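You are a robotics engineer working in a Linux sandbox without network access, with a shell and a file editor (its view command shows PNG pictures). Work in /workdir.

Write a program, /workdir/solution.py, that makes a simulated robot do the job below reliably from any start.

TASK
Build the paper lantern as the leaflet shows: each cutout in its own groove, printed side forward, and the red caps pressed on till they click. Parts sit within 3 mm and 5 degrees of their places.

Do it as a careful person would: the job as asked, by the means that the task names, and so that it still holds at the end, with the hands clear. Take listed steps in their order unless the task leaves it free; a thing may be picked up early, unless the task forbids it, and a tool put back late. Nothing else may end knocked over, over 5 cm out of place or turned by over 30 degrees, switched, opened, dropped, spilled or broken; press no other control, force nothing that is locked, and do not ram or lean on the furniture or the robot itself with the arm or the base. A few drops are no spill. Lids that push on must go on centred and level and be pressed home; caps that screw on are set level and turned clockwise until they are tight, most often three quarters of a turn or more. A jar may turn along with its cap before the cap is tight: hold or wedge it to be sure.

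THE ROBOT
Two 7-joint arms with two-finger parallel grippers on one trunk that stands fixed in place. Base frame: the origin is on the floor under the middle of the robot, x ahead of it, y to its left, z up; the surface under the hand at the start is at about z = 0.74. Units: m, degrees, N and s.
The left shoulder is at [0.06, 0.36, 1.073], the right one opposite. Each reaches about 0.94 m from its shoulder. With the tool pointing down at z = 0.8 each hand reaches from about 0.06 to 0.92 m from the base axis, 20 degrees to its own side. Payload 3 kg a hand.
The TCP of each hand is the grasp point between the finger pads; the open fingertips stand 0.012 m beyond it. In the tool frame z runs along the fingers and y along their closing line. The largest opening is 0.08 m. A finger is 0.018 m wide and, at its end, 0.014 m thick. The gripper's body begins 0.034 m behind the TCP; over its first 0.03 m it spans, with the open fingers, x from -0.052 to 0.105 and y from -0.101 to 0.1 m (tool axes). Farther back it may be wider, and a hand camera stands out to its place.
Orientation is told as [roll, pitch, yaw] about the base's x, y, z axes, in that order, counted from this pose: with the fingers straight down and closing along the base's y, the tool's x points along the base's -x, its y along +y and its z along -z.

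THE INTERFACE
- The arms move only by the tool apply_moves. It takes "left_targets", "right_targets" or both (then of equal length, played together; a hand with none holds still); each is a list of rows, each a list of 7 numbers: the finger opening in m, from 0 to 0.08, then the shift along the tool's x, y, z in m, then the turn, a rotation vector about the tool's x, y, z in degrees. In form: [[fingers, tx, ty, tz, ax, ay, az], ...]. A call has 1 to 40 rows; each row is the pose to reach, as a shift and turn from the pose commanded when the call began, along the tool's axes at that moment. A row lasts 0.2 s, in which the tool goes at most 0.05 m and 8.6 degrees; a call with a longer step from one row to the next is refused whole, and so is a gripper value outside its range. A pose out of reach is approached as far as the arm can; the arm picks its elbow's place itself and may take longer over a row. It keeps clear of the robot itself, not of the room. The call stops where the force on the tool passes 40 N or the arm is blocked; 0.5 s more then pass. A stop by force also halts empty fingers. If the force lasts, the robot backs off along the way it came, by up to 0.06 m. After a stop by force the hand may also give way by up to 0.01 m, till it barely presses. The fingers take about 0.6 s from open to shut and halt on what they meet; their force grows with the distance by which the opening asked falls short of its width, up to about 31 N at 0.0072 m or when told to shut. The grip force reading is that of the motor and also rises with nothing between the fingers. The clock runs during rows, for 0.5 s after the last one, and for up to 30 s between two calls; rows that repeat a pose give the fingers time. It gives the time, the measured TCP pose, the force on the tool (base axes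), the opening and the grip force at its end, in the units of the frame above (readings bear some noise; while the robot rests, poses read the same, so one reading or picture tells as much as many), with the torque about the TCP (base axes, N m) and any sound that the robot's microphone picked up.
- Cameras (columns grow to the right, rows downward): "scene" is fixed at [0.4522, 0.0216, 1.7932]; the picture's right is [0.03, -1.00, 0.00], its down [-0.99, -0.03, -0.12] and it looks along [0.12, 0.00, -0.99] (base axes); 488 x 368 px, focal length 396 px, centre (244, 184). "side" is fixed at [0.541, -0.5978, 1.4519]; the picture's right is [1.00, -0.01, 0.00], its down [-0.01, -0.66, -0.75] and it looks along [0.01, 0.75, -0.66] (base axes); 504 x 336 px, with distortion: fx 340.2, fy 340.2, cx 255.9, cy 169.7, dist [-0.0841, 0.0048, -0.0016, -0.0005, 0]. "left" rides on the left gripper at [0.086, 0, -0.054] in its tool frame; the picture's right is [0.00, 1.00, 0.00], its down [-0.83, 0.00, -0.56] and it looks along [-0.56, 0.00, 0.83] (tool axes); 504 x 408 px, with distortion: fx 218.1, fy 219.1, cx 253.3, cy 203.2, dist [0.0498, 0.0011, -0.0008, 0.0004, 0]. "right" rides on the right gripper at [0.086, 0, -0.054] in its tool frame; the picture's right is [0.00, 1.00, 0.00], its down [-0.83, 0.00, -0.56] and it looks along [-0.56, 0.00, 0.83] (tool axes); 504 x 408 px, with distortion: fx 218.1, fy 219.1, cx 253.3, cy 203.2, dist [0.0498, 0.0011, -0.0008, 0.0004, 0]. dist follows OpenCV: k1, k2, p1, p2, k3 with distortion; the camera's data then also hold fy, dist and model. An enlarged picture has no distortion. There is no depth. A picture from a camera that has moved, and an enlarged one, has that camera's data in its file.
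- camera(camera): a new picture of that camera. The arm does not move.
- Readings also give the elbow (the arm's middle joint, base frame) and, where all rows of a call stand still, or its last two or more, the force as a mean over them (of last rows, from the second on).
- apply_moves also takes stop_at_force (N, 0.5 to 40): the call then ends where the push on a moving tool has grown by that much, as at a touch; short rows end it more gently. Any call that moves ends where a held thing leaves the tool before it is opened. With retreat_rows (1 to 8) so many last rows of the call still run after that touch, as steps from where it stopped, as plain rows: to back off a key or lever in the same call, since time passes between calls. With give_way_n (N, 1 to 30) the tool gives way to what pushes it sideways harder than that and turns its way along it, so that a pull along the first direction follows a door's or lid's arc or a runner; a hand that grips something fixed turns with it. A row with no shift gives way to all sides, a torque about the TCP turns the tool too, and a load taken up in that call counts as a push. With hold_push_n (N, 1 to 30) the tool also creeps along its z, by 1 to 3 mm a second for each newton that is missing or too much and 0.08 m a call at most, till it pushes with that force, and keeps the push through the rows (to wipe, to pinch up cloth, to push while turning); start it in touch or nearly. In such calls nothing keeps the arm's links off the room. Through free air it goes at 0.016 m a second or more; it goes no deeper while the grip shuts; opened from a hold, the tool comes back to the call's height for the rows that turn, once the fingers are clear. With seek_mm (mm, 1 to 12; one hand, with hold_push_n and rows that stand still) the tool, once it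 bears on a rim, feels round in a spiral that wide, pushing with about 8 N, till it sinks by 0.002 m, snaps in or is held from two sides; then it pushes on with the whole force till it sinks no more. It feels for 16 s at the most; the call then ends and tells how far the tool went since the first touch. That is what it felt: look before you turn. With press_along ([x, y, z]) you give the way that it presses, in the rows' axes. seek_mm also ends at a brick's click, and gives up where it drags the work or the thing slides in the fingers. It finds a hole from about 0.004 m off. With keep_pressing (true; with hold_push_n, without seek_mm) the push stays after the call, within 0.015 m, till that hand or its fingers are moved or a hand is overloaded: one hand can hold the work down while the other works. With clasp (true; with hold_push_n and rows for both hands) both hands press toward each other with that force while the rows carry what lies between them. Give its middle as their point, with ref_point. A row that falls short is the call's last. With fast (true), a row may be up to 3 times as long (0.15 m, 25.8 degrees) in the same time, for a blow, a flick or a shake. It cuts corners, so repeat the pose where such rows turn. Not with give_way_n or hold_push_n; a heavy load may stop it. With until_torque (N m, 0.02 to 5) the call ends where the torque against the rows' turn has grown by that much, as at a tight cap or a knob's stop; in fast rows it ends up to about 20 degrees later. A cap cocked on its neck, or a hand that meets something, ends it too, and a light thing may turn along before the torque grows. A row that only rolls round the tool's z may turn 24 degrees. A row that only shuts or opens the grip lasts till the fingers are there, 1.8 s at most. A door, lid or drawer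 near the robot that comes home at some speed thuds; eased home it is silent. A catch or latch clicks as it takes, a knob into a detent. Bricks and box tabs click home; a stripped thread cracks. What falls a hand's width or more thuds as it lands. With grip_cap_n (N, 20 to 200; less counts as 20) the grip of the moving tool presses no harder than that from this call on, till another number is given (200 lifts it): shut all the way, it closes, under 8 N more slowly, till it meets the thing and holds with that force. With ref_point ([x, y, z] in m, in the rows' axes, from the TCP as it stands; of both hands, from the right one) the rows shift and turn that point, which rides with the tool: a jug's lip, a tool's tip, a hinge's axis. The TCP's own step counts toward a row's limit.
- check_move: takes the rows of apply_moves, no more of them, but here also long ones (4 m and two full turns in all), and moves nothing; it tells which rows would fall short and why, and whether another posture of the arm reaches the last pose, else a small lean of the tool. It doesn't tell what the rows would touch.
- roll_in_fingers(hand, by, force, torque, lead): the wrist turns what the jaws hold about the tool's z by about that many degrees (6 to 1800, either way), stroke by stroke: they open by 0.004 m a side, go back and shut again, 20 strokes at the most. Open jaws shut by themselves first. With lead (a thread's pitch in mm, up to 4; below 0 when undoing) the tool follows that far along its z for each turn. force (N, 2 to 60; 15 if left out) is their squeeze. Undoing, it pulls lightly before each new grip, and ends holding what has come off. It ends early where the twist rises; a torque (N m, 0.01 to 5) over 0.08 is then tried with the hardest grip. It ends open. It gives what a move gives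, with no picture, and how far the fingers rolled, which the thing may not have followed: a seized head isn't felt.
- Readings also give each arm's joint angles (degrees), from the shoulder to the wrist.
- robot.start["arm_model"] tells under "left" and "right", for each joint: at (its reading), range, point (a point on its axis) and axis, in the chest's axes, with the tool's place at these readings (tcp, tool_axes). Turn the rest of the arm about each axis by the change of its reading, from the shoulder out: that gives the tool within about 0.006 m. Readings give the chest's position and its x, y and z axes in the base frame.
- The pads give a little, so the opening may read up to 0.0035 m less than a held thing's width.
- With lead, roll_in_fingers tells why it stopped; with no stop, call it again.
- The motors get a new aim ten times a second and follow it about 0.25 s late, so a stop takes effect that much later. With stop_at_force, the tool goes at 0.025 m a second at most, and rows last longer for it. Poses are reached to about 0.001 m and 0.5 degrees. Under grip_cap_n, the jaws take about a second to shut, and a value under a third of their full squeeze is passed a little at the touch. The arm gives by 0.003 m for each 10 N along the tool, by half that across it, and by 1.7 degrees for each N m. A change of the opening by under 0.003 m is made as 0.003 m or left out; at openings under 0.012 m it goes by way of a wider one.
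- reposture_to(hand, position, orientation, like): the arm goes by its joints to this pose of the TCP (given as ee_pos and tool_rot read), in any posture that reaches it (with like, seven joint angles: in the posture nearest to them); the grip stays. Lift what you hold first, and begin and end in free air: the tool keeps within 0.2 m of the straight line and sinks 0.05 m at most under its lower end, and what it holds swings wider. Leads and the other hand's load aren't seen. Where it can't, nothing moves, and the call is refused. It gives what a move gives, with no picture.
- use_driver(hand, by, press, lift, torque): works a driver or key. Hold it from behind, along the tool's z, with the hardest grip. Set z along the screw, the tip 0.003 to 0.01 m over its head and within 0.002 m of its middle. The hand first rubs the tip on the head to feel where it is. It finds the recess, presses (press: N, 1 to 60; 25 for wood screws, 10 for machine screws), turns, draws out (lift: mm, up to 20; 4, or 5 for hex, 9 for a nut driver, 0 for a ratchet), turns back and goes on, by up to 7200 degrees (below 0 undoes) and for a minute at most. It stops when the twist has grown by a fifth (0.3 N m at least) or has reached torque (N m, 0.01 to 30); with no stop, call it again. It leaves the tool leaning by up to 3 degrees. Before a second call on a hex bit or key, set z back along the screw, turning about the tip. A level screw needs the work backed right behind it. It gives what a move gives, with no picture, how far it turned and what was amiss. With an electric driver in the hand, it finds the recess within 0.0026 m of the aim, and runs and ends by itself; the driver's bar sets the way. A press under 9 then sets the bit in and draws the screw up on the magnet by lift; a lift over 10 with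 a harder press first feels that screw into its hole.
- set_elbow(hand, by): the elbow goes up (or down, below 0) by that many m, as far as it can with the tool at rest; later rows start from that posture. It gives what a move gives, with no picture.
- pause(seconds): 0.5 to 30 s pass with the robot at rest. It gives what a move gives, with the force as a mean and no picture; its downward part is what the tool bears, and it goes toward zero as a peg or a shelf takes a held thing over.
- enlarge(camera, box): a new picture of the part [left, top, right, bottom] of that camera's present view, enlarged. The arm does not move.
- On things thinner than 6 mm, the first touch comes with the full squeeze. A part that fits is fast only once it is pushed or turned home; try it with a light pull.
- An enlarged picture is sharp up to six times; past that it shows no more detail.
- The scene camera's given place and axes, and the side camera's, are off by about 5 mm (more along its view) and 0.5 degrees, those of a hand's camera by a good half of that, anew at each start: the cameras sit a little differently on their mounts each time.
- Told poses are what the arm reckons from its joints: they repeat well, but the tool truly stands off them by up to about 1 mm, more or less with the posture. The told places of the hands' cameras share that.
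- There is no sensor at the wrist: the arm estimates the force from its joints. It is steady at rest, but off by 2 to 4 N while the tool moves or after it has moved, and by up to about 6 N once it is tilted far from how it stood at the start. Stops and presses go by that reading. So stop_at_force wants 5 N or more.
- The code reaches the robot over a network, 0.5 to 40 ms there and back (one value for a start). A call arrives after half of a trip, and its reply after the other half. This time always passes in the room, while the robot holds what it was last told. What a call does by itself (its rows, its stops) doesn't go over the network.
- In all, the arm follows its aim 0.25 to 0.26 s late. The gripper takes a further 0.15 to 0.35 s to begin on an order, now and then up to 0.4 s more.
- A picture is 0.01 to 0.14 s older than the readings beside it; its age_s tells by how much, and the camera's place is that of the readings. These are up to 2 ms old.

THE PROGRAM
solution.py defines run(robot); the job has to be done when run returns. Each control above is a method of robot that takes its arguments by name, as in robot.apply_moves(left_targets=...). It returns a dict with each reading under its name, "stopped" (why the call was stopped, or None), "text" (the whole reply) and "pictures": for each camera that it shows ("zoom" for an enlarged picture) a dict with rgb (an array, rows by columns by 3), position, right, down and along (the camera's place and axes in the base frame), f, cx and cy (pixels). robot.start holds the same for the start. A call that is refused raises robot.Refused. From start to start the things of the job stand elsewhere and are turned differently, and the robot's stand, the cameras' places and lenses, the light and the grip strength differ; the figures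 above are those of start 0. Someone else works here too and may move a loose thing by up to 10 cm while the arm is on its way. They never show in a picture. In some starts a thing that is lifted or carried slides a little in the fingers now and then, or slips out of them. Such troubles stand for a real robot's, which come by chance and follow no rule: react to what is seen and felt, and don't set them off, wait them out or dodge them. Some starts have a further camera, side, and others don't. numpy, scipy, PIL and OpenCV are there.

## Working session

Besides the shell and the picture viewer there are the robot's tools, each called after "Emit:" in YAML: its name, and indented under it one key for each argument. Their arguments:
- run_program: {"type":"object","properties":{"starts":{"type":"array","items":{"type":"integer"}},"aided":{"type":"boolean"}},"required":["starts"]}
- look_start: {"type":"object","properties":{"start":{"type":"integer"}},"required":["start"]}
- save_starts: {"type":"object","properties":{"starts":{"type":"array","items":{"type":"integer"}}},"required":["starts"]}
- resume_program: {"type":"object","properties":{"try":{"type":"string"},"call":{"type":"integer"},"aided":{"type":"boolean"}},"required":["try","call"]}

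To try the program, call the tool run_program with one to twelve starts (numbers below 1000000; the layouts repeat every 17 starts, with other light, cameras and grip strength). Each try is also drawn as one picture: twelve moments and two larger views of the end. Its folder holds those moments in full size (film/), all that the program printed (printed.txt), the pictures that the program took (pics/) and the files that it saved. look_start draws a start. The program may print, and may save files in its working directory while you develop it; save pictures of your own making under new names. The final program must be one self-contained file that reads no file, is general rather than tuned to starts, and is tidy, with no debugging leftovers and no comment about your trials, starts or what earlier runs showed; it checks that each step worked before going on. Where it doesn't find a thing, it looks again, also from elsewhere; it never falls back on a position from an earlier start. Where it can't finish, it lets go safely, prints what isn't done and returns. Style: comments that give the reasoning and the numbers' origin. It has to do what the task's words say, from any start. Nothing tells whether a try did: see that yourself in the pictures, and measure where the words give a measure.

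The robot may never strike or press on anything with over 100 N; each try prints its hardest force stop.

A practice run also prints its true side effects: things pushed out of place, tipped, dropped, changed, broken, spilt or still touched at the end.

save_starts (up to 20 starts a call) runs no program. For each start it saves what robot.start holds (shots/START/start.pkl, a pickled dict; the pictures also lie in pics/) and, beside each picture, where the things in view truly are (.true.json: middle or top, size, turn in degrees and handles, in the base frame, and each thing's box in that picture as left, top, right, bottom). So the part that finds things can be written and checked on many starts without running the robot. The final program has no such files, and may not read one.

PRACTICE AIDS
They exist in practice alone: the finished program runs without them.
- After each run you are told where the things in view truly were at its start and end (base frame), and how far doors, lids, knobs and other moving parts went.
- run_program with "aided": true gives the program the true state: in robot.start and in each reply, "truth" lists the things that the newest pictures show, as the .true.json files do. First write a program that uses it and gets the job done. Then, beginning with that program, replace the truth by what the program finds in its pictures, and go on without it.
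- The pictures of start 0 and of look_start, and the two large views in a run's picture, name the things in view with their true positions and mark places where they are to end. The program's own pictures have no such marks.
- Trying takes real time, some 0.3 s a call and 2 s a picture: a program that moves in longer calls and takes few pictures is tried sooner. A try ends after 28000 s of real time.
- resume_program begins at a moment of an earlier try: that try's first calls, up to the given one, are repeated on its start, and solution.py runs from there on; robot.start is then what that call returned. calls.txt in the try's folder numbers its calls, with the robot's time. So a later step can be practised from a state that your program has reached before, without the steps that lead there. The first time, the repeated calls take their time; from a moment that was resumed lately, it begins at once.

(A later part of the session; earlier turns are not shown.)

```bash
cd /workdir; cat src/60_builder*; cat dev/hook.py dev/offline.py dev/state.py dev/drop.py
```

```text
# ----------------------------------------------------------------------------------------------
# Building
# ----------------------------------------------------------------------------------------------

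Plan = collections.namedtuple("Plan", "cost part hand grasp seat")    # grasp: in the part's axes
CROWDING = {0: np.inf, 2: 8.0, 4: 4.0, 8: 1.0, 14: 0.0}    # cost of each margin (mm)
ALIGNED = 0.6    # degrees. Any turn of the tool misses by about 0.3, so a smaller error is only made up for by a shift


def in_frame(x, y, z, yaws):
    return [upright(x * MM, y * MM, z * MM, yaw) for yaw in yaws]


def between_pads(kind, held):
    """The pads turn a part square to them and bring it to the middle."""
    axis = held[:3, 1] if kind is CARDS else held[:3, 2]
    squared = (0, np.sign(axis[1]), 0) if kind is CARDS else axis * (1, 0, 1)
    held = pose(rotation=swing(axis, unit(squared))) @ held
    return shifted(held, (0, -held[1, 3], 0))


class Builder:
    def __init__(self, robot):
        self.bench = Bench(robot)
        self.finder = Finder(self.bench)

    # -- Choosing the hand and the grip

    def letting_go(self, kind, held):
        """How far above its seat a part is let go. The fingers don't fit between the cards, so a
        card slides the last bit of its groove, from where the fingertips are 1.5 mm above them."""
        if kind is not CARDS:
            return 0.0
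        tips = apply(inverse(held), np.array([[-9, 0, FINGERTIP], [9, 0, FINGERTIP]]) * MM)
        return (CARD_HEIGHT + 1.5) * MM - tips[:, 2].min()

    def cheapest(self, hand, options, room, opening, limit=np.inf):
        """Of (cost, tool's pose, choice), the best (cost, choice) with strain and crowding added."""
        best = (limit, None)
        for cost, T, choice in sorted(((c + hand.strain(T), T, x) for c, T, x in options), key=lambda o: o[0]):
            if cost >= best[0]:
                break
            cost += CROWDING[room.clearance(hand, T, opening)]
            if cost < best[0]:
                best = (cost, choice)
        return best if best[1] is not None else (np.inf, None)

    def best_seat(self, hand, kind, held, seats, room, limit=np.inf):
        options = []
        for seat in seats:
            T = self.bench.frame.T @ seat @ inverse(held)
            cost = hand.strain(shifted(T, UP * (kind.entry + 14) * MM))
            options.append((cost, shifted(T, UP * self.letting_go(kind, held)), seat))
        return self.cheapest(hand, options, room, (kind.width + 9) * MM, limit)

    def plan(self, parts, seats):
        """The easiest way to bring one of these parts to one of these seats."""
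        best = Plan(np.inf, None, None, None, None)
        for part in parts:
            kind, room = part.kind, self.bench.room(part)
            for (grip, cost), hand in itertools.product(sorted(kind.grips, key=lambda g: g[1]), self.bench.hands):
                cost += 1.0 * gap(hand.T, part.T)[0]
                if cost >= best.cost:
                    continue
                options = [(c, part.T @ turned @ grip, turned @ grip) for turned, c in kind.turns]
                taking, grasp = self.cheapest(hand, options, room, (kind.width + kind.room) * MM, best.cost - cost)
                if grasp is not None:
                    setting, seat = self.best_seat(hand, kind, inverse(grip), seats, room, best.cost - cost - taking)
                    if seat is not None:
                        best = Plan(cost + taking + setting, part, hand, grasp, seat)
        if best.part is None:
            raise Trouble(f"neither hand can bring the {parts[0].name} to its place")
        return best

    # -- Taking a part

    def take(self, plan):
        bench, part, hand, kind = self.bench, plan.part, plan.hand, plan.part.kind
        corners = apply(part.T, part.shape.bounds)
        bench.rise(hand)
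        hand.opening = (kind.width + kind.room) * MM
        bench.travel(hand, shifted(part.T @ plan.grasp, UP * 0.09))
        views = [hand.look(corners)]
        for body in filter(None, (part.stand, part)):
            if not bench.refit(views, body, 6):
                raise Trouble(f"the {body.name} isn't where it was", body)
        # 40 mm up, the fingertips are still above the part.
        if not hand.move(shifted(part.T @ plan.grasp, UP * 0.04), rest=2, stop_at_force=TOUCH):
            raise Trouble(f"something is in the way above the {part.name}")
        views.append(hand.look(corners))
        if not (bench.refit(views[-1:], part, enough=0.55) and bench.refit(views, part)):
            raise Trouble(f"the {part.name} isn't where it was", part.stand or part)
        grasp = part.T @ plan.grasp
        if not (hand.move(shifted(grasp, UP * 0.025)) and hand.move(grasp, rest=2, stop_at_force=TOUCH)):
            raise Trouble(f"something is in the way at the {part.name}")
        hand.set_opening(0.0)
        # The pads give by up to 3.5 mm. On nothing they read 0.2 to 0.9 mm.
        if not kind.width - 4 < hand.width / MM < kind.width + 1.5:
            hand.set_opening((kind.width + kind.room) * MM)
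            raise Trouble(f"the fingers missed the {part.name}")
        part.loosen(kind.slack, between_pads(kind, inverse(hand.reading()) @ part.T))
        part.hand, part.stand, part.seat, part.shown = hand, None, None, False
        hand.held, hand.took_at = part, hand.T
        bench.rise(hand)

    # -- Watching the part in the fingers. It can only slide between the pads: along x, along z and about y

    def measure_load(self, hand, view):
        """Check the held part against its pose at the grasp (`prior`), and search for it if it has slid."""
        part = hand.held
        view.blockers.remove(part)
        # The depth of a small thing shows poorly in one picture, so the grasp's pose counts for much.
        twin = Body(joined([(part.shape, part.prior)]), np.eye(4), (0.7, 0.4, 0.4, 0.5, 1, 0.5), hand, part.name)
        fit([view], [twin], reaches=(1.2, 0.8, 0.4))
        if twin.support < 0.7:
            for reach, step, blur in ((12, 1.5, 0.9), (1.5, 0.5, 0.3)):
                moves = grid_moves(spread(reach / 2, step), z=spread(reach, step), about_y=spread(2 * reach, 2 * step))
                snap([view], twin, moves, blur)
            fit([view], [twin.loosen((2, 0.4, 2, 0.5, 4, 0.5))], reaches=(1.5, 1, 0.6, 0.4))
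            if twin.support < 0.6:
                raise Trouble(f"the {part.name} can't be made out in the fingers")
            part.loosen(part.slack, twin.T @ part.prior)
        else:
            part.T = twin.T @ part.prior

    def card_in_place(self, hand, view):
        """The hand's camera sees its card edge-on: all that tells is where the near end's two corners are."""
        card = hand.held
        view.blockers.remove(card)
        x = np.sign((inverse(card.T) @ MOUNT)[0, 3]) * CARD_HALF
        lines = [((x, y - 0.2, z), (x, y + 0.2, z)) for y in (-0.4, 0, 0.4) for z in (0, CARD_HEIGHT)]
        corners = Body(Shape(lines=lines), card.prior, (0.6, 0.01, 0.6, 0.01, 0.2, 0.01), hand, "corners")
        fit([view], [corners], reaches=(1.5, 0.8))
        card.T = corners.T
        return corners.support > 0.8

    def show_card(self, hand):
        """Hold the card before the other hand's camera, which sees its face and so how it has slid."""
        bench, card = self.bench, hand.held
        other = bench.other(hand)
        other.opening = WIDE_OPEN
        bench.travel(hand, pose((0.42, 0.06 * hand.sign, 1.08), FINGERS_DOWN))
        bench.travel(other, eye_pose(np.array([0.42, 0.30 * other.sign, 1.17]), -90 * other.sign, -20), alone=False)
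        twin = Body(joined([(CARD, card.T)]), hand.reading(), name=card.name)
        view = other.look(apply(twin.T, twin.shape.bounds), margin=25)
        holder = [Body(gripper_shape(1), twin.T), Body(HAND_REST, twin.T)]
        for reach, step, blur in ((16, 2, 1.5), (2, 0.5, 0.5)):
            snap([view], twin, grid_moves(spread(reach / 2, step), z=spread(reach, step),
                                          about_y=spread(1.25 * reach, step)), blur, holder)
        fit([view], [twin.loosen((3, 0.7, 3, 0.2, 2, 0.2))], holder, (2, 1, 0.6))
        if twin.support < 0.6:
            raise Trouble(f"the {card.name} can't be made out in the fingers")
        card.loosen(card.slack, between_pads(CARDS, inverse(hand.reading()) @ twin.T @ card.T))

    # -- Setting it in

    def sight(self, hand, seat, reach=0.0):
        """Measure the frame and the held part in the same pictures, so that the camera's errors cancel."""
        bench, part, frame = self.bench, hand.held, self.bench.frame
        load = apply(hand.T @ part.T, part.shape.bounds)
        views = [hand.look(np.vstack([load, apply(frame.T, FRAME.bounds)]))]
        if part.kind is CARDS:
            end = np.sign((inverse(part.T) @ MOUNT)[0, 3])
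            near = np.array([[end * CARD_HALF, 0, 0], [end * CARD_HALF, 0, CARD_HEIGHT]]) * MM
            views.append(hand.look(apply(hand.T @ part.T, near), 25))
        else:
            views.append(hand.look(np.vstack([load, apply(frame.T @ seat, part.shape.bounds)]), 25))
        self.locate_frame(views, reach)
        if part.kind is not CARDS:
            self.measure_load(hand, views[-1])
        elif not self.card_in_place(hand, views[-1]) and not part.shown:
            before = part.prior
            self.show_card(hand)
            # If it hasn't slid, its corners just don't show against what lies behind them.
            distance, angle = gap(before, part.prior)
            part.shown = distance < 2 * MM and angle < 0.7
            return False
        return True

    def locate_frame(self, views, reach):
        bench = self.bench
        roofed = any(p.kind is ROOFS for p in bench.riders(bench.frame))    # then mostly its dim lower edges show
        if not bench.refit(views, bench.frame, reach, FLAT, 0.5 if roofed else 0.65):
            raise Trouble("the frame isn't where it was", bench.frame)

    def above(self, hand, seat, height, aside=0.0):
        """The tool's pose that holds its part so many mm over the seat, and aside along the cards."""
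        place, held = self.bench.frame.T @ pose((aside * MM, 0, height * MM)) @ seat, hand.held.T
        if gap(hand.T @ held, place)[1] > ALIGNED:
            return place @ inverse(held)
        return shifted(hand.T, place[:3, 3] - (hand.T @ held)[:3, 3])

    def aim(self, hand, seats):
        """Bring the held part to 6 mm over the place where it enters the frame, and say which seat that is."""
        bench, part = self.bench, hand.held
        seat, far, height = None, True, part.kind.entry + 6
        for _ in range(10):
            if far:
                seat = self.best_seat(hand, part.kind, part.T, seats, bench.room())[1]
                if seat is None:
                    raise Trouble(f"the {hand.side} hand can't bring the {part.name} to its place")
                bench.travel(hand, self.above(hand, seat, height))
            elif not hand.move(self.above(hand, seat, height), rest=2, stop_at_force=TOUCH):
                raise Trouble(f"something is in the way above the {part.name}'s place")
            far = not self.sight(hand, seat, 6 * far)
            distance, angle = gap(hand.T, self.above(hand, seat, height))
            if not far and distance < 1.5 * MM and angle < ALIGNED:
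                return seat
        raise Trouble(f"the {part.name} can't be lined up")

    def set_in(self, hand, seats, aside):
        """Lower the held part onto its seat and let go."""
        bench, part, kind = self.bench, hand.held, hand.held.kind
        seat = self.aim(hand, seats)
        end = self.letting_go(kind, part.T) / MM
        hand.move(self.above(hand, seat, kind.entry + 5, aside), rest=1)
        # All but the cards go on till they touch down. A cap rubs on its pin, so it may push harder.
        hand.clicks = 0
        hand.move(self.above(hand, seat, end - 3 * (kind is not CARDS), aside), step=0.005,
                  stop_at_force=2 * TOUCH if kind is CAPS else TOUCH)
        short = (inverse(bench.frame.T @ seat) @ hand.reading() @ part.T)[2, 3] / MM - end
        if short > (5 if kind is CAPS else 2.5):
            part.shown = False    # the knock may have turned it in the fingers
            hand.move(shifted(hand.T, UP * (kind.entry + 6 - end - short) * MM), step=0.01)
            raise Trouble(f"the {part.name} caught {short:.0f} mm short of its seat")
        if kind is CAPS and not hand.clicks:
            hand.move(hand.T, rest=8, hold_push_n=25)
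        hand.forget_load()
        part.seat, part.T, part.clicked = seat, bench.frame.T @ seat, hand.clicks > 0
        hand.set_opening(max(kind.width + 9, 14) * MM)
        return part

    # -- Checking, and pressing home what isn't

    def seated(self, part):
        """Look whether a part that was let go sits at its place: aslant across the cards, so that its height shows."""
        bench, frame = self.bench, self.bench.frame
        close = bench.look_at(part, 25, heading(frame.T) + np.array([60, 90, 120, 240, 270, 300]), distance=0.25)
        hand = next(h for h in bench.hands if h.mount is close.mount)
        self.locate_frame([close, hand.look(apply(frame.T, FRAME.bounds))], 3)
        place = frame.T @ part.seat
        part.loosen(part.kind.slack, place)
        found = bench.refit([close], part, 0, enough=0.6)
        seen, part.T = part.T, place
        return found and gap(seen, place)[0] < 3 * MM and angle_between(seen[:3, 2], place[:3, 2]) < 4

    def press(self, part, force):
        """Push on the top of a part in the frame with shut fingertips."""
        bench = self.bench
        top = bench.frame.T @ part.seat @ pose((0, 0, part.shape.bounds[:, 2].max() + FINGERTIP * MM))
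        poses = [top @ tool_at(0, 0, spin, 0) for spin in range(0, 360, 30)]
        _, hand, T = min(((h.strain(T) + gap(h.T, T)[0], h, T) for h in bench.hands for T in poses), key=lambda o: o[0])
        bench.rise(hand)
        hand.opening, hand.clicks = 0.0, 0
        bench.travel(hand, shifted(T, UP * 0.03))
        hand.move(shifted(T, UP * -2 * MM), step=0.005, stop_at_force=TOUCH)
        hand.move(hand.T, rest=10, hold_push_n=force)
        part.clicked |= hand.clicks > 0
        hand.move(shifted(hand.T, UP * 0.04))

    def confirm(self, part):
        """Make sure of a part that has been set in. If it isn't there after all, it counts as lost."""
        if part.kind is CAPS and not part.clicked:
            self.press(part, 30)
        if not self.seated(part):
            if part.kind is not TEALIGHTS:    # whose top is its flame
                self.press(part, 10)
            if not self.seated(part):
                part.seat = None
                raise Trouble(f"the {part.name} doesn't sit in its place", part)
        if part.kind is CAPS and not part.clicked:
            raise Trouble("the cap didn't click")

    # -- The leaflet's steps

    def install(self, name, seats):
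        """Bring one part of this name to one of those seats that are free. After a trouble, go on from what is left."""
        bench = self.bench
        taken = [p.seat for p in bench.parts if p.name == name and p.seat is not None]
        seats = [s for s in seats if all(gap(s, other)[0] > 0.01 for other in taken)]
        part = trouble = None
        # A card has 0.9 mm to spare at each end. If it keeps catching, the later attempts aim beside the middle.
        for aside in (0, 0, 0, 0.7, -0.7, 0, 1.4, -1.4):
            try:
                if trouble:
                    print(f"Trying again, since {trouble}.")
                    if trouble.lost:
                        self.finder.find_again(trouble.lost)
                if not part or part.seat is None:
                    if not any(h.held for h in bench.hands):
                        self.take(self.plan([p for p in bench.parts if p.name == name and p.seat is None], seats))
                    part = self.set_in(next(h for h in bench.hands if h.held), seats, aside)
                return self.confirm(part)
            except Trouble as latest:
                trouble = latest
        raise trouble

    def build(self):
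        around = range(0, 360, 10)
        rings = [T for s in (-1, 1) for T in in_frame(s * RING_X, RING_Y, FLOOR, around)]
        pins = [T for s in (-1, 1) for T in in_frame(s * PIN_X, 0, WALL_TOP + ROOF_PLATE, around)]
        grooves = [(name, in_frame(0, (3 - i) * GROOVE_PITCH, FLOOR, [0])) for i, name in enumerate(CARD_ORDER)]
        steps = [("tealight", rings)] * 2 + grooves + [("roof", in_frame(0, 0, WALL_TOP, (0, 180)))] + [("cap", pins)] * 2
        try:
            self.finder.survey()
            while steps:
                self.install(*steps[0])
                del steps[0]
            print("The lantern is built.")
        except Trouble as trouble:
            print(f"Stopping, since {trouble}. Not in place: {', '.join(name for name, _ in steps)}.")
        for hand in sorted(self.bench.hands, key=lambda h: not h.held):
            try:
                self.withdraw(hand)
            except Trouble as trouble:
                print(f"The {hand.side} hand isn't clear, since {trouble}.")

    def withdraw(self, hand):
        """Put back what the hand still holds, and park it."""
        if hand.held:
            self.bench.travel(hand, hand.took_at)
            hand.move(hand.took_at, step=0.01, stop_at_force=TOUCH)
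            hand.set_opening((hand.forget_load().kind.width + 9) * MM)
        self.bench.park(hand)


def run(robot):
    Builder(robot).build()

# ---- development only: log, record and draw ----
import pickle as _pk, time as _tm, os as _os, traceback as _tb, sys as _sys
_LOG = open(_os.environ.get('HOOKLOG', 'log.txt'), 'w'); _REC = []; _VIEWS = []; _ST = {'t': 0.0, 'n': 0, 'truth': {}}
def _log(*a): print(f"{_ST['n']:3d} {_ST['t']:5.1f}", *a, file=_LOG, flush=True)
def _v(x, n=1): return '[' + ' '.join(f'{v:.{n}f}' for v in np.ravel(x)) + ']'
def _p6(T): return _v(T[:3, 3] * 1000) + _v(rotvec(T))
class _Spy:
    def __init__(s, robot): s.r = robot; s.start = robot.start; s.Refused = robot.Refused; _REC.append(('start', None, s.pack(robot.start)))
    def pack(s, o):
        o = dict(o)
        if 'pictures' in o: o['pictures'] = {k: {**p, 'rgb': cv2.imencode('.png', np.ascontiguousarray(p['rgb']))[1]} for k, p in o['pictures'].items()}
        return o
    def __getattr__(s, name):
        def call(**kw):
            o = getattr(s.r, name)(**kw); _ST['n'] += 1; _ST['t'] = o.get('time_s', _ST['t'])
            if not _os.environ.get('HOOKLOG'): _REC.append((name, kw, s.pack(o)))
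            if name not in ('enlarge', 'camera'):
                side = 'left' if 'left_targets' in kw or kw.get('hand') == 'left' else 'right'
                extra = {k: v for k, v in kw.items() if 'targets' not in k}
                words = [l for l in o['text'].splitlines() if not l.startswith(('left_', 'right_', 'chest', 'time_s')) and 'joints allow' not in l]
                rows = kw.get(side + '_targets', [[0] * 7])
                _log('   ', name[:5], side[0], len(rows), _v(np.array(rows[-1][:4]) * 1000), extra or '', '->', _v(np.array(o[side + '_ee_pos']) * 1000), 'F', _v(o[side + '_force']), 'w %.1f g %.0f' % (o[side + '_width'] * 1000, o[side + '_grasp_force']), ' | '.join(words).split(';')[0].replace('the force on the tool changed by as much as was asked', 'touch')[:200])
            return o
        return call
_View_init = View.__init__
def _vi(self, *a, **k):
    _View_init(self, *a, **k); self.number = _ST['n']
View.__init__ = _vi
_fit = fit
def fit(views, bodies, others=(), reaches=(4, 2, 1, 0.5), also_free=()):
    before = [b.T for b in bodies]
    O = _fit(views, bodies, others, reaches, also_free)
    for b, T in zip(bodies, before):
        _log('  fit', [v.number for v in views], b.name, '%.2f/%d' % (b.support, b.seen), 'moved', _p6(inverse(T) @ b.T), 'at', _v(b.T[:3, 3] * 1000), '%.1f tilt %.1f' % (heading(b.T), angle_between(b.T[:3, 2], -UP if b.hand else UP)))
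    if _os.environ.get('HOOKDRAW'):
        for v in views:
            im = getattr(v, 'drawn', {}); v.drawn = im
            for b in bodies: im[b.name] = [(o.in_picture()[0], (np.abs(o.residuals()[0]) < 2.5 * o.residuals()[1]) & (o.quality > .15)) for o in O if o.view is v and o.body is b]
            pic = cv2.resize(np.ascontiguousarray(v.rgb), None, fx=2, fy=2, interpolation=cv2.INTER_CUBIC)
            for lst in im.values():
                for px, ok in lst:
                    for p, k in zip(px, ok): cv2.circle(pic, tuple(int(c) for c in ((p + .5) * 2 - .5) * 16), 20, (0, 255, 0) if k else (255, 0, 255), -1, cv2.LINE_AA, 4)
            cv2.imwrite('%s/%03d.jpg' % (_os.environ['HOOKDRAW'], v.number), pic[..., ::-1])
    return O
def _wrap(cls, name, show=None):
    f = getattr(cls, name)
    def g(self, *a, **k):
        if not show: _log(name, *[getattr(x, 'name', getattr(x, 'side', x if isinstance(x, str) else '')) for x in a])
        t = _tm.process_time(); r = f(self, *a, **k)
        if show: _log(name, show(self, r, *a), 'cpu %.1f' % (_tm.process_time() - t))
        return r
    setattr(cls, name, g)
_wrap(Builder, 'plan', lambda s, p, *a: f"{p.part.name} {p.hand.side} cost {p.cost:.1f} grasp {_v(p.grasp[:3, 3] * 1000)} lean {angle_between(p.grasp[:3, 2], -UP):.0f} seat {_v(p.seat[:3, 3] * 1000)} {heading(p.seat):.0f}")
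_wrap(Finder, 'calibrate', lambda s, r: ' '.join(_p6(inverse(MOUNT) @ h.mount.T) + _v(h.base[:3, 3] * 1000) for h in s.bench.hands))
for _c, _n in ((Builder, 'take'), (Builder, 'set_in'), (Builder, 'show_card'), (Builder, 'press'), (Finder, 'survey'), (Finder, 'examine'), (Finder, 'find_again')):
    _wrap(_c, _n)
_Trouble_init = Trouble.__init__
def _ti(self, *a):
    _log('TROUBLE', a[0]); _Trouble_init(self, *a)
Trouble.__init__ = _ti
_run = run
def run(robot):
    try:
        _run(_Spy(robot))
    except BaseException:
        _log(_tb.format_exc()); raise
    finally:
        _log('end cpu %.0f' % _tm.process_time())
        if not _os.environ.get('HOOKLOG'): _pk.dump(_REC, open('rec.pkl', 'wb'))
_play = Hand.play
def _pl(self, poses, **o):
    r = _play(self, poses, **o)
    b = _ST.get('b')
    if self.held and b and _ST.get('seat') is not None:
        A = inverse(b.frame.T @ _ST['seat']) @ self.reading() @ self.held.T; A = pose(rotation=_ST['seat'][:3, :3]) @ A @ pose(rotation=_ST['seat'][:3, :3].T)
        if np.linalg.norm(A[:2, 3]) < .01: _log('      off seat', _p6(A))
    return r
Hand.play = _pl
_above = Builder.above
def _ab(self, hand, seat, *a):
    _ST['b'], _ST['seat'] = self.bench, seat; return _above(self, hand, seat, *a)
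Builder.above = _ab
_wrap(Builder, 'seated', lambda s, r, p: f"{p.name} {r}")
class Lost(Exception): pass
_run2 = run
def run(robot):
    try: _run2(robot)
    except Lost: print('card lost')
exec(open('/workdir/dev/lib.py').read())
def mkview(d,mounts):
    v=View.__new__(View); v.rgb=cv2.imdecode(d['png'],1); v.smooth=cv2.GaussianBlur(v.rgb.astype(np.float32),(0,0),.7)
    v.f,v.centre=d['f'],d['centre']; v.size=np.array(v.rgb.shape[1::-1]); v.mount=Body(None,mounts[d['side']]); v.tensors={}
    v.carrier=Body(None,d['carrier']); v.blockers=[Body(gripper_shape(round(abs(d['half'])/MM*4)/4),np.eye(4),hand=True)]; v.side=d['side']
    return v
def mkbench(s):
    b=Bench.__new__(Bench); b.mat=Body(MAT,s['mat'],name='mat'); b.frame=Body(FRAME,s['frame'],FLAT,name='frame')
    b.keep_out=Body(Shape([box(-500,500,180+.36*z,400,0,z+10,False) for z in range(0,260,10)]),s['keep_out'],name='keep')
    b.stands=[Body(STANDS[n],T,FLAT,name='stand') for n,T in s['stands']]; b.parts=[]
    for p in s['parts']:
        q=Part(globals()[p['kind']],p['T'],p['name']); q.seat,q.slot,q.colour=p['seat'],p['slot'],p['colour']; q.stand=None if p['stand'] is None else b.stands[p['stand']]; b.parts.append(q)
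    return b
def drops(run='018'):
    for f in sorted(glob.glob('/workdir/runs/%s_*/drops.pkl'%run)):
        D=load(f)
        for i,d in enumerate(D['drops']):
            m=d['bench']['mounts']
            yield '%s.%d'%(f.split('start')[1].split('/')[0],i),d,mkbench(d['bench']),[mkview(v,m) for v in d['views']],[mkview(v,m) for v in d['near']]
# ---- development only: save the bench and views for offline work ----
def _dump_view(v):
    side=[h.side for h in _ST['bench'].hands if h.mount is v.mount][0]
    return dict(png=cv2.imencode('.png',np.ascontiguousarray(v.rgb))[1],f=v.f,centre=v.centre,carrier=v.carrier.T,side=side,half=v.blockers[0].shape.solids[1].corners[0,1] if v.blockers else None)
def _dump_bench(b):
    kinds={id(CARDS):'CARDS',id(TEALIGHTS):'TEALIGHTS',id(ROOFS):'ROOFS',id(CAPS):'CAPS'}
    return dict(mounts={h.side:h.mount.T for h in b.hands},bases={h.side:h.base for h in b.hands},frame=b.frame.T,mat=b.mat.T,keep_out=b.keep_out.T,
        stands=[(3 if s.shape is STANDS[3] else 4,s.T) for s in b.stands],
        parts=[dict(kind=kinds[id(p.kind)],name=p.name,T=p.T,seat=p.seat,slot=p.slot,stand=b.stands.index(p.stand) if p.stand else None,colour=getattr(p,'colour',None)) for p in b.parts])
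# ---- development only: let parts fall on their way, to see how they land ----
def _build(self):
    bench=_ST['bench']=self.bench; robot=bench.left.robot
    rng=np.random.default_rng(int(abs(robot.start['left_ee_pos'][0])*1e4+abs(robot.start['right_ee_pos'][2])*1e7+robot.start['pictures']['left']['rgb'].sum()))
    first=[]; ov=self.finder.overviews
    def spy():
        for v in ov():
            if not first: first.extend(v)
            yield v
    self.finder.overviews=spy
    self.finder.survey()
    out=dict(first=[_dump_view(v) for v in first],bench0=_dump_bench(bench),drops=[])
    grooves=[(name,in_frame(0,(3-i)*GROOVE_PITCH,FLOOR,[0])) for i,name in enumerate(CARD_ORDER)]
    k=int(rng.integers(0,5))
    for name,seats in grooves[:k]: self.install(name,seats)
    for name,seats in grooves[k:k+3]:
        try:
            plan=self.plan([p for p in bench.parts if p.name==name],seats); hand,part=plan.hand,plan.part
            rise=bench.rise
            def norise(h,spare=0.):
                if not h.held: rise(h,spare)
            bench.rise=norise
            self.take(plan); bench.rise=rise
            top=bench.raised(hand,hand.T); over=bench.raised(hand,self.above(hand,plan.seat,part.kind.entry+6))
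            up=hand.line(hand.T,top,0.025); across=hand.line(top,over)
            u=rng.random()
            if u<.25: poses=up[:int(rng.integers(2,len(up)+1))]; hand.play(poses[:-1]); rest=poses[-1:]*2; where='lift %d/%d'%(len(poses),len(up))
            else:
                hand.play(up); i=int(rng.integers(0,len(across))); where='across %d/%d'%(i,len(across))
                if i>3: hand.move(across[i-3])
                rest=(across+across[-1:]*2)[max(0,i-2) if i>3 else 0:i+3]
            back=inverse(hand.T); hand.forget_load()
            rows=[[0.0 if j<len(rest)-3 else 0.014,*map(float,(back@T)[:3,3]),*map(float,rotvec(back@T))] for j,T in enumerate(map(hand.within_reach,rest))]
            hand.reply=robot.apply_moves(**{hand.side+'_targets':rows}); hand.opening=0.014; hand.T=hand.reading(); at=hand.T@inverse(plan.grasp)
            bench.parts.remove(part)
            bench.rise(hand,0.05); hand.opening=WIDE_OPEN
            for views in ov(): break
            bench.park(bench.left); bench.park(bench.right)
            truth={t['name']+str(t['centre']):t for c in ('scene',) for t in robot.camera(camera=c).get('truth',[])}
            me=[t for t in truth.values() if t['name'].startswith(name)]
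            print(name,where,'from',_v(at[:3,3]*1000,0),'->',[(t['centre'],t['yaw'],t['tilt'],t['foot_top_z']) for t in me])
            near=[]
            for yaw in (-50,0,50):
                c=np.array(me[0]['centre']) if me else at[:3,3]
                try: near.append(bench.look_at(Body(Shape([box(-110,110,-110,110,0,60)]),pose((c[0],c[1],ON_MAT)),name='spot'),25,[yaw],distance=0.36))
                except Trouble: pass
            out['drops'].append(dict(name=name,at=at,truth=list(truth.values()),bench=_dump_bench(bench),colour=part.colour,views=[_dump_view(v) for v in views],near=[_dump_view(v) for v in near]))
        except Trouble as t:
            print('trouble',t); break
        finally: _pk.dump(out,open('drops.pkl','wb'))
Builder.build=_build
```

```bash
cd /workdir; python dev/build.py; cat dev/build.py dev/replay.py dev/sub.py dev/lib.py; grep -n "corners\|show_card\|TROUBLE\|^.\{10\}plan" runs/017_start40/log.txt | cut -c1-150 | sed -n 1,70p
```

```text
1668 lines
"""build.py [extra files...]: concatenate src (and dev-only extras) into solution.py"""
import glob,sys
parts=[open(f).read() for f in sorted(glob.glob('/workdir/src/[0-9]*.py'))]+[open(f).read() for f in sys.argv[1:]]
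text='\n'.join(parts)
compile(text,'solution.py','exec')
open('/workdir/solution.py','w').write(text)
print(len(text.splitlines()),'lines')
"""replay.py RUN: run the present source on a recorded try; log in v/log.txt, overlays in v/o/"""
import sys,os,glob,pickle,shutil,cv2
shutil.rmtree('/workdir/v/o',ignore_errors=True); os.makedirs('/workdir/v/o')
os.environ['HOOKLOG']='/workdir/v/log.txt'; os.environ['HOOKDRAW']='/workdir/v/o'
for f in sorted(glob.glob('/workdir/src/[0-9]*.py'))+['/workdir/dev/hook.py']: exec(compile(open(f).read(),f,'exec'))
def unpack(o):
    if 'pictures' in o: o=dict(o,pictures={k:{**p,'rgb':cv2.imdecode(p['rgb'],1)} for k,p in o['pictures'].items()})
    return o
class End(BaseException): pass
class Fake:
    class Refused(Exception): pass
    def __init__(s,rec,stop): s.rec=rec; s.i=0; s.start=unpack(rec[0][2]); s.stop=stop
    def __getattr__(s,name):
        def call(**kw):
            s.i+=1
            if s.i>=len(s.rec) or s.i>s.stop or s.rec[s.i][0]!=name: print('replay ends at',s.i,name); raise End
            return unpack(s.rec[s.i][2])
        return call
if __name__=='__main__':
    try: run(Fake(pickle.load(open(glob.glob('/workdir/runs/'+sys.argv[1]+'/rec.pkl')[0],'rb')),int(sys.argv[2]) if sys.argv[2:] else 1e9))
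    except End: pass
def sub(p,*pairs):
    p='/workdir/src/'+p; s=open(p).read()
    for a,b in zip(pairs[::2],pairs[1::2]):
        assert a in s,(p,a); s=s.replace(a,b)
    open(p,'w').write(s)
def between(p,a,b,new):
    p='/workdir/src/'+p; s=open(p).read(); i=s.index(a); j=s.index(b,i) if b else len(s)
    open(p,'w').write(s[:i]+new+s[j:])
import glob,pickle,sys,os
for f in sorted(glob.glob('/workdir/src/[0-9]*.py')): exec(compile(open(f).read(),f,'exec'))
from PIL import Image
np.set_printoptions(precision=2,suppress=True,linewidth=160)
def load(f): return pickle.load(open(f,'rb'))
def overlay(view,outlines,scale=2,label=''):
    im=cv2.resize(np.ascontiguousarray(view.rgb),None,fx=scale,fy=scale,interpolation=cv2.INTER_CUBIC)
    for o in outlines:
        if o.view is not view: continue
        px=o.in_picture()[0]
        if hasattr(o,'found'): r,n=o.residuals()[:2]; ok=(np.abs(r)<2.5*n)&(o.quality>.15)
        else: ok=np.ones(len(px),bool)
        for p,k in zip(px,ok): cv2.circle(im,tuple(int(v) for v in ((p+.5)*scale-.5)*16),16,(0,255,0) if k else (255,0,255),-1,cv2.LINE_AA,4)
    cv2.putText(im,label,(4,14),0,.5,(255,255,0),1)
    return im
def sheet(ims,cols,out):
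    h=max(i.shape[0] for i in ims);w=max(i.shape[1] for i in ims)
    W=np.zeros((h*((len(ims)+cols-1)//cols),w*cols,3),np.uint8)
    for k,i in enumerate(ims): W[k//cols*h:k//cols*h+i.shape[0],k%cols*w:k%cols*w+i.shape[1]]=i
    Image.fromarray(W).save(out)
def p6(T): return np.r_[T[:3,3]*1000,rotvec(T)]
def fit_dims(make,d,keys,outlines,bodies,sig=0.5):
    """one GN step on dims, given measured outlines"""
    from scipy.optimize import least_squares
    os_=[o for o in outlines if o.body in bodies]
    sh=os_[0].body.shape
    ts=[np.sum((o.points-o.body.shape.a[o.edge])*o.tangents,1)/np.linalg.norm(o.body.shape.b[o.edge]-o.body.shape.a[o.edge],axis=1) for o in os_]
    def res(x):
        dd=dict(d); dd.update(zip(keys,x)); s=make(dd); R=[]
        for o,t in zip(os_,ts):
            keep=o.points; o.points=s.a[o.edge]+t[:,None]*(s.b[o.edge]-s.a[o.edge])
            r,n=o.residuals()[:2]; o.points=keep
            R.append(r/n*np.sqrt(o.quality*o.share))
        return np.r_[np.concatenate(R),(x-x0)/sig]
    x0=np.array([d[k] for k in keys],float)
    r=least_squares(res,x0,loss='cauchy',f_scale=1.5,max_nfev=4,diff_step=None)
    d.update(zip(keys,r.x))
    for b in bodies: b.shape=make(d)
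def joint(make,d,keys,O,bodies,free,reach,sig=2.,iters=3):
    """joint GN on dims and poses; bodies: list using make(d) (or dict body->make)"""
    mk=(lambda b:make) if callable(make) else (lambda b:make[id(b)])
    ts={id(o):np.sum((o.points-o.body.shape.a[o.edge])*o.tangents,1)/np.linalg.norm(o.body.shape.b[o.edge]-o.body.shape.a[o.edge],axis=1) for o in O if o.body in bodies}
    def pts(o,s): return s.a[o.edge]+ts[id(o)][:,None]*(s.b[o.edge]-s.a[o.edge])
    for it in range(iters):
        n=6*len(free); N=n+len(keys); col={id(b):slice(6*i,6*i+6) for i,b in enumerate(free)}
        H=np.zeros((N,N)); g=np.zeros(N)
        for b in free:
            sl=np.r_[np.array(b.slack[:3])*MM,np.radians(b.slack[3:])]; off=inverse(b.prior)@b.T
            H[col[id(b)],col[id(b)]]+=np.diag(sl**-2); g[col[id(b)]]+=np.r_[off[:3,3],np.radians(rotvec(off))]/sl**2
        H[n:,n:]+=np.eye(len(keys))/sig**2
        cache={}
        def sh(b,k):
            key=(id(mk(b)),k)
            if key not in cache: cache[key]=mk(b)(d if k is None else {**d,k:d[k]+.01})
            return cache[key]
        for o in O:
            if o.body in bodies: o.points=pts(o,sh(o.body,None))
            r,noise,P,G=o.residuals(); J=np.zeros((len(r),N))
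            mv=[(o.body,o.view.place(o.body),1),(o.view.mount,o.view.camera,-1)]+([] if o.body.hand else [(o.view.carrier,o.view.carrier.T,-1)])
            for b,T,s in mv:
                if id(b) in col: J[:,col[id(b)]]=s*np.c_[G@T[:3,:3],np.cross(P-T[:3,3],G)@T[:3,:3]]
            if o.body in bodies:
                GL=G@o.view.place(o.body)[:3,:3]
                for i,k in enumerate(keys): J[:,n+i]=np.sum(GL*(pts(o,sh(o.body,k))-o.points),1)/.01
            w=o.quality*o.share/noise**2/(1+(r/np.maximum(2*noise,reach*MM/2))**2)**2
            H+=J.T@(J*w[:,None]); g+=J.T@(w*r)
        C=np.linalg.inv(H); st=-C@g
        for b in free: b.nudge(st[col[id(b)]])
        for i,k in enumerate(keys): d[k]+=st[n+i]
        for b in bodies: b.shape=mk(b)(d)
    return dict(zip(keys,np.sqrt(np.diag(C))[n:]))
def measure_all(V,B,reach,others=()):
    O=[Outline(v,b,[*B,*others]) for v in V for b in B]; O=[o for o in O if len(o.points)]
    for o in O: o.measure(reach*MM)
    return O
def showd(d,s): print(', '.join(f"{k}={d[k]:.2f}"+(f"({s[k]:.2f})" if k in s else '') for k in d))
81: 56  95.8 plan tealight right cost 2.9 grasp [0.0 0.0 21.6] lean 8 seat [-42.0 88.0 14.0] 90 cpu 1.1
111: 77 128.5 plan tealight left cost 4.9 grasp [0.0 0.0 22.5] lean 16 seat [42.0 88.0 14.0] 80 cpu 0.8
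145:102 175.0 plan diffuser left cost 8.7 grasp [-15.0 -4.2 100.9] lean 2 seat [0.0 45.0 14.0] 0 cpu 0.2
161:113 190.9   fit [113] corners 0.50/6 moved [-0.0 0.0 -0.0][0.0 -0.0 -0.0] at [-14.4 0.0 101.1] -180.0 tilt 0.3
162:113 190.9 show_card left
170:120 201.6   fit [120] corners 1.00/6 moved [0.2 -0.0 0.1][-0.0 0.1 0.0] at [-11.6 -0.0 103.8] 180.0 tilt 1.9
174:123 204.5   fit [123] corners 1.00/6 moved [0.2 0.0 0.1][-0.0 0.1 0.0] at [-11.6 0.0 103.8] 180.0 tilt 1.9
185:130 216.3 plan star left cost 4.3 grasp [-15.0 -4.2 100.9] lean 2 seat [0.0 30.0 14.0] 0 cpu 0.2
201:141 232.3   fit [141] corners 1.00/6 moved [0.4 0.0 -0.1][-0.0 -0.1 0.0] at [-15.7 0.0 101.0] 180.0 tilt 0.3
205:144 235.2   fit [144] corners 1.00/6 moved [0.3 -0.0 -0.1][0.0 -0.1 -0.0] at [-15.7 -0.0 101.0] -180.0 tilt 0.3
217:152 249.6 plan mountain right cost 2.6 grasp [15.0 -0.0 101.0] lean 0 seat [0.0 15.0 14.0] 0 cpu 0.1
233:163 265.3   fit [163] corners 1.00/6 moved [-0.0 0.0 0.0][0.0 -0.0 0.0] at [-15.7 -0.0 101.0] -0.0 tilt 0.2
237:166 268.2   fit [166] corners 1.00/6 moved [-0.0 0.0 0.0][0.0 -0.0 0.0] at [-15.7 -0.0 101.0] -0.0 tilt 0.2
248:173 279.7 plan forest left cost 1.7 grasp [-15.0 0.0 101.0] lean 0 seat [0.0 0.0 14.0] 0 cpu 0.0
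265:185 299.1   fit [185] corners 0.50/6 moved [0.2 0.0 0.1][-0.0 0.1 0.0] at [-15.8 0.0 100.3] 180.0 tilt 0.3
266:185 299.1 show_card left
274:192 309.7   fit [192] corners 1.00/6 moved [1.3 0.0 0.2][0.0 0.1 -0.0] at [-13.1 0.0 103.8] -180.0 tilt 1.5
278:195 312.5   fit [195] corners 1.00/6 moved [-0.8 -0.0 0.9][0.0 0.8 -0.0] at [-10.9 -0.0 103.0] -180.0 tilt 2.2
282:198 314.0   fit [198] corners 1.00/6 moved [1.3 -0.0 0.2][0.0 0.1 -0.0] at [-13.0 -0.0 103.8] -180.0 tilt 1.5
286:201 315.5   fit [201] corners 1.00/6 moved [-1.3 0.0 1.1][0.0 0.9 -0.0] at [-10.5 0.0 102.9] -180.0 tilt 2.4
290:204 317.0   fit [204] corners 1.00/6 moved [1.3 0.0 0.2][-0.0 0.1 -0.0] at [-13.0 0.0 103.8] -180.0 tilt 1.5
294:207 318.5   fit [207] corners 1.00/6 moved [-1.3 0.0 1.1][0.0 0.9 0.0] at [-10.4 0.0 102.8] 180.0 tilt 2.4
298:210 319.9   fit [210] corners 1.00/6 moved [1.3 -0.0 0.2][-0.0 0.1 0.0] at [-13.0 -0.0 103.8] 180.0 tilt 1.5
302:213 321.4   fit [213] corners 1.00/6 moved [-0.5 -0.0 0.8][-0.0 0.6 0.0] at [-11.3 -0.0 103.2] 180.0 tilt 2.1
306:216 322.9   fit [216] corners 1.00/6 moved [1.3 0.0 0.3][-0.0 0.1 0.0] at [-13.0 0.0 103.8] 180.0 tilt 1.5
307:216 322.9 TROUBLE the forest can't be lined up
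314:220 325.4   fit [220] corners 1.00/6 moved [-0.8 -0.0 0.9][-0.0 0.8 0.0] at [-11.0 -0.0 103.0] 180.0 tilt 2.2
318:223 328.2   fit [223] corners 0.50/6 moved [0.8 0.0 0.4][0.0 0.2 -0.0] at [-12.5 0.0 103.6] -180.0 tilt 1.7
319:223 328.2 show_card left
329:231 339.9   fit [231] corners 1.00/6 moved [0.9 0.0 0.2][0.0 0.1 -0.0] at [-13.0 0.0 103.8] -180.0 tilt 1.5
333:234 342.7   fit [234] corners 1.00/6 moved [-0.7 0.0 0.7][-0.0 0.6 0.0] at [-11.5 0.0 103.2] 180.0 tilt 2.1
337:237 344.2   fit [237] corners 1.00/6 moved [0.9 0.0 0.2][-0.0 0.1 0.0] at [-13.0 0.0 103.7] 180.0 tilt 1.5
341:240 345.7   fit [240] corners 1.00/6 moved [0.9 0.0 0.2][0.0 0.1 -0.0] at [-13.0 0.0 103.8] -180.0 tilt 1.5
353:248 360.2 plan village right cost 3.5 grasp [15.0 -0.0 101.0] lean 0 seat [0.0 -15.0 14.0] 0 cpu 0.1
369:259 376.0   fit [259] corners 1.00/6 moved [-0.2 -0.0 -0.0][-0.0 0.0 -0.0] at [-14.5 0.0 101.1] 0.0 tilt 0.2
373:262 378.9   fit [262] corners 1.00/6 moved [-0.3 -0.0 -0.0][-0.0 0.0 -0.0] at [-14.5 0.0 101.1] 0.0 tilt 0.1
384:269 390.6 plan fir left cost 1.6 grasp [-15.0 0.0 101.0] lean 0 seat [0.0 -30.0 14.0] 0 cpu 0.0
401:281 410.0   fit [281] corners 1.00/6 moved [0.1 0.0 0.0][0.0 0.0 0.0] at [-15.9 0.0 100.7] 180.0 tilt 0.2
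405:284 412.8   fit [284] corners 1.00/6 moved [0.2 0.0 0.0][-0.0 0.0 0.0] at [-16.0 0.0 100.7] 180.0 tilt 0.2
417:292 427.2 plan gate right cost 1.6 grasp [15.0 -0.0 101.0] lean 0 seat [0.0 -45.0 14.0] 0 cpu 0.0
433:303 442.8   fit [303] corners 1.00/6 moved [-0.1 0.0 -0.0][-0.0 0.0 -0.0] at [-14.9 -0.0 100.8] 0.0 tilt 0.1
437:306 445.7   fit [306] corners 1.00/6 moved [-0.1 0.0 -0.0][-0.0 0.0 -0.0] at [-14.9 -0.0 100.8] 0.0 tilt 0.1
448:313 457.4 plan roof left cost 3.3 grasp [0.0 0.0 22.1] lean 8 seat [0.0 0.0 118.9] 180 cpu 0.1
479:335 487.7 plan cap right cost 1.6 grasp [0.0 0.0 14.5] lean 0 seat [83.0 0.0 125.9] 70 cpu 0.9
512:358 521.5 TROUBLE neither hand can bring the cap to its place
513:358 521.5 TROUBLE neither hand can bring the cap to its place
514:358 521.5 TROUBLE neither hand can bring the cap to its place
515:358 521.5 TROUBLE neither hand can bring the cap to its place
516:358 521.5 TROUBLE neither hand can bring the cap to its place
517:358 521.5 TROUBLE neither hand can bring the cap to its place
518:358 521.5 TROUBLE neither hand can bring the cap to its place
519:358 521.5 TROUBLE neither hand can bring the cap to its place
```

```bash
cd /workdir; python dev/replay.py 017_start40 210 >/dev/null; cat dev/tile.py; python - <<'E'
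import cv2,numpy as np
ims=[cv2.imread('/workdir/v/o/%d.jpg'%n) for n in (192,195,198,201)]
print(ims[0].shape)
cv2.imwrite('/workdir/v/a.png',np.hstack([i[:,380:630] for i in ims]))
E
```

```text
import sys
from PIL import Image, ImageDraw
out=sys.argv[1]; cols=int(sys.argv[2]); sc=float(sys.argv[3]); fs=sys.argv[4:]
rot=False
if fs[0]=='rot': rot=True; fs=fs[1:]
ims=[Image.open(f).convert('RGB') for f in fs]
if rot: ims=[i.rotate(180) for i in ims]
w=int(max(i.size[0] for i in ims)*sc);h=int(max(i.size[1] for i in ims)*sc)
W=Image.new('RGB',(w*cols,h*((len(ims)+cols-1)//cols)))
for k,i in enumerate(ims):
    i=i.resize((int(i.size[0]*sc),int(i.size[1]*sc)),Image.LANCZOS)
    ImageDraw.Draw(i).text((3,3),fs[k].split('/')[-1],fill=(255,255,0))
    W.paste(i,((k%cols)*w,(k//cols)*h))
W.save(out)
(816, 1008, 3)
```

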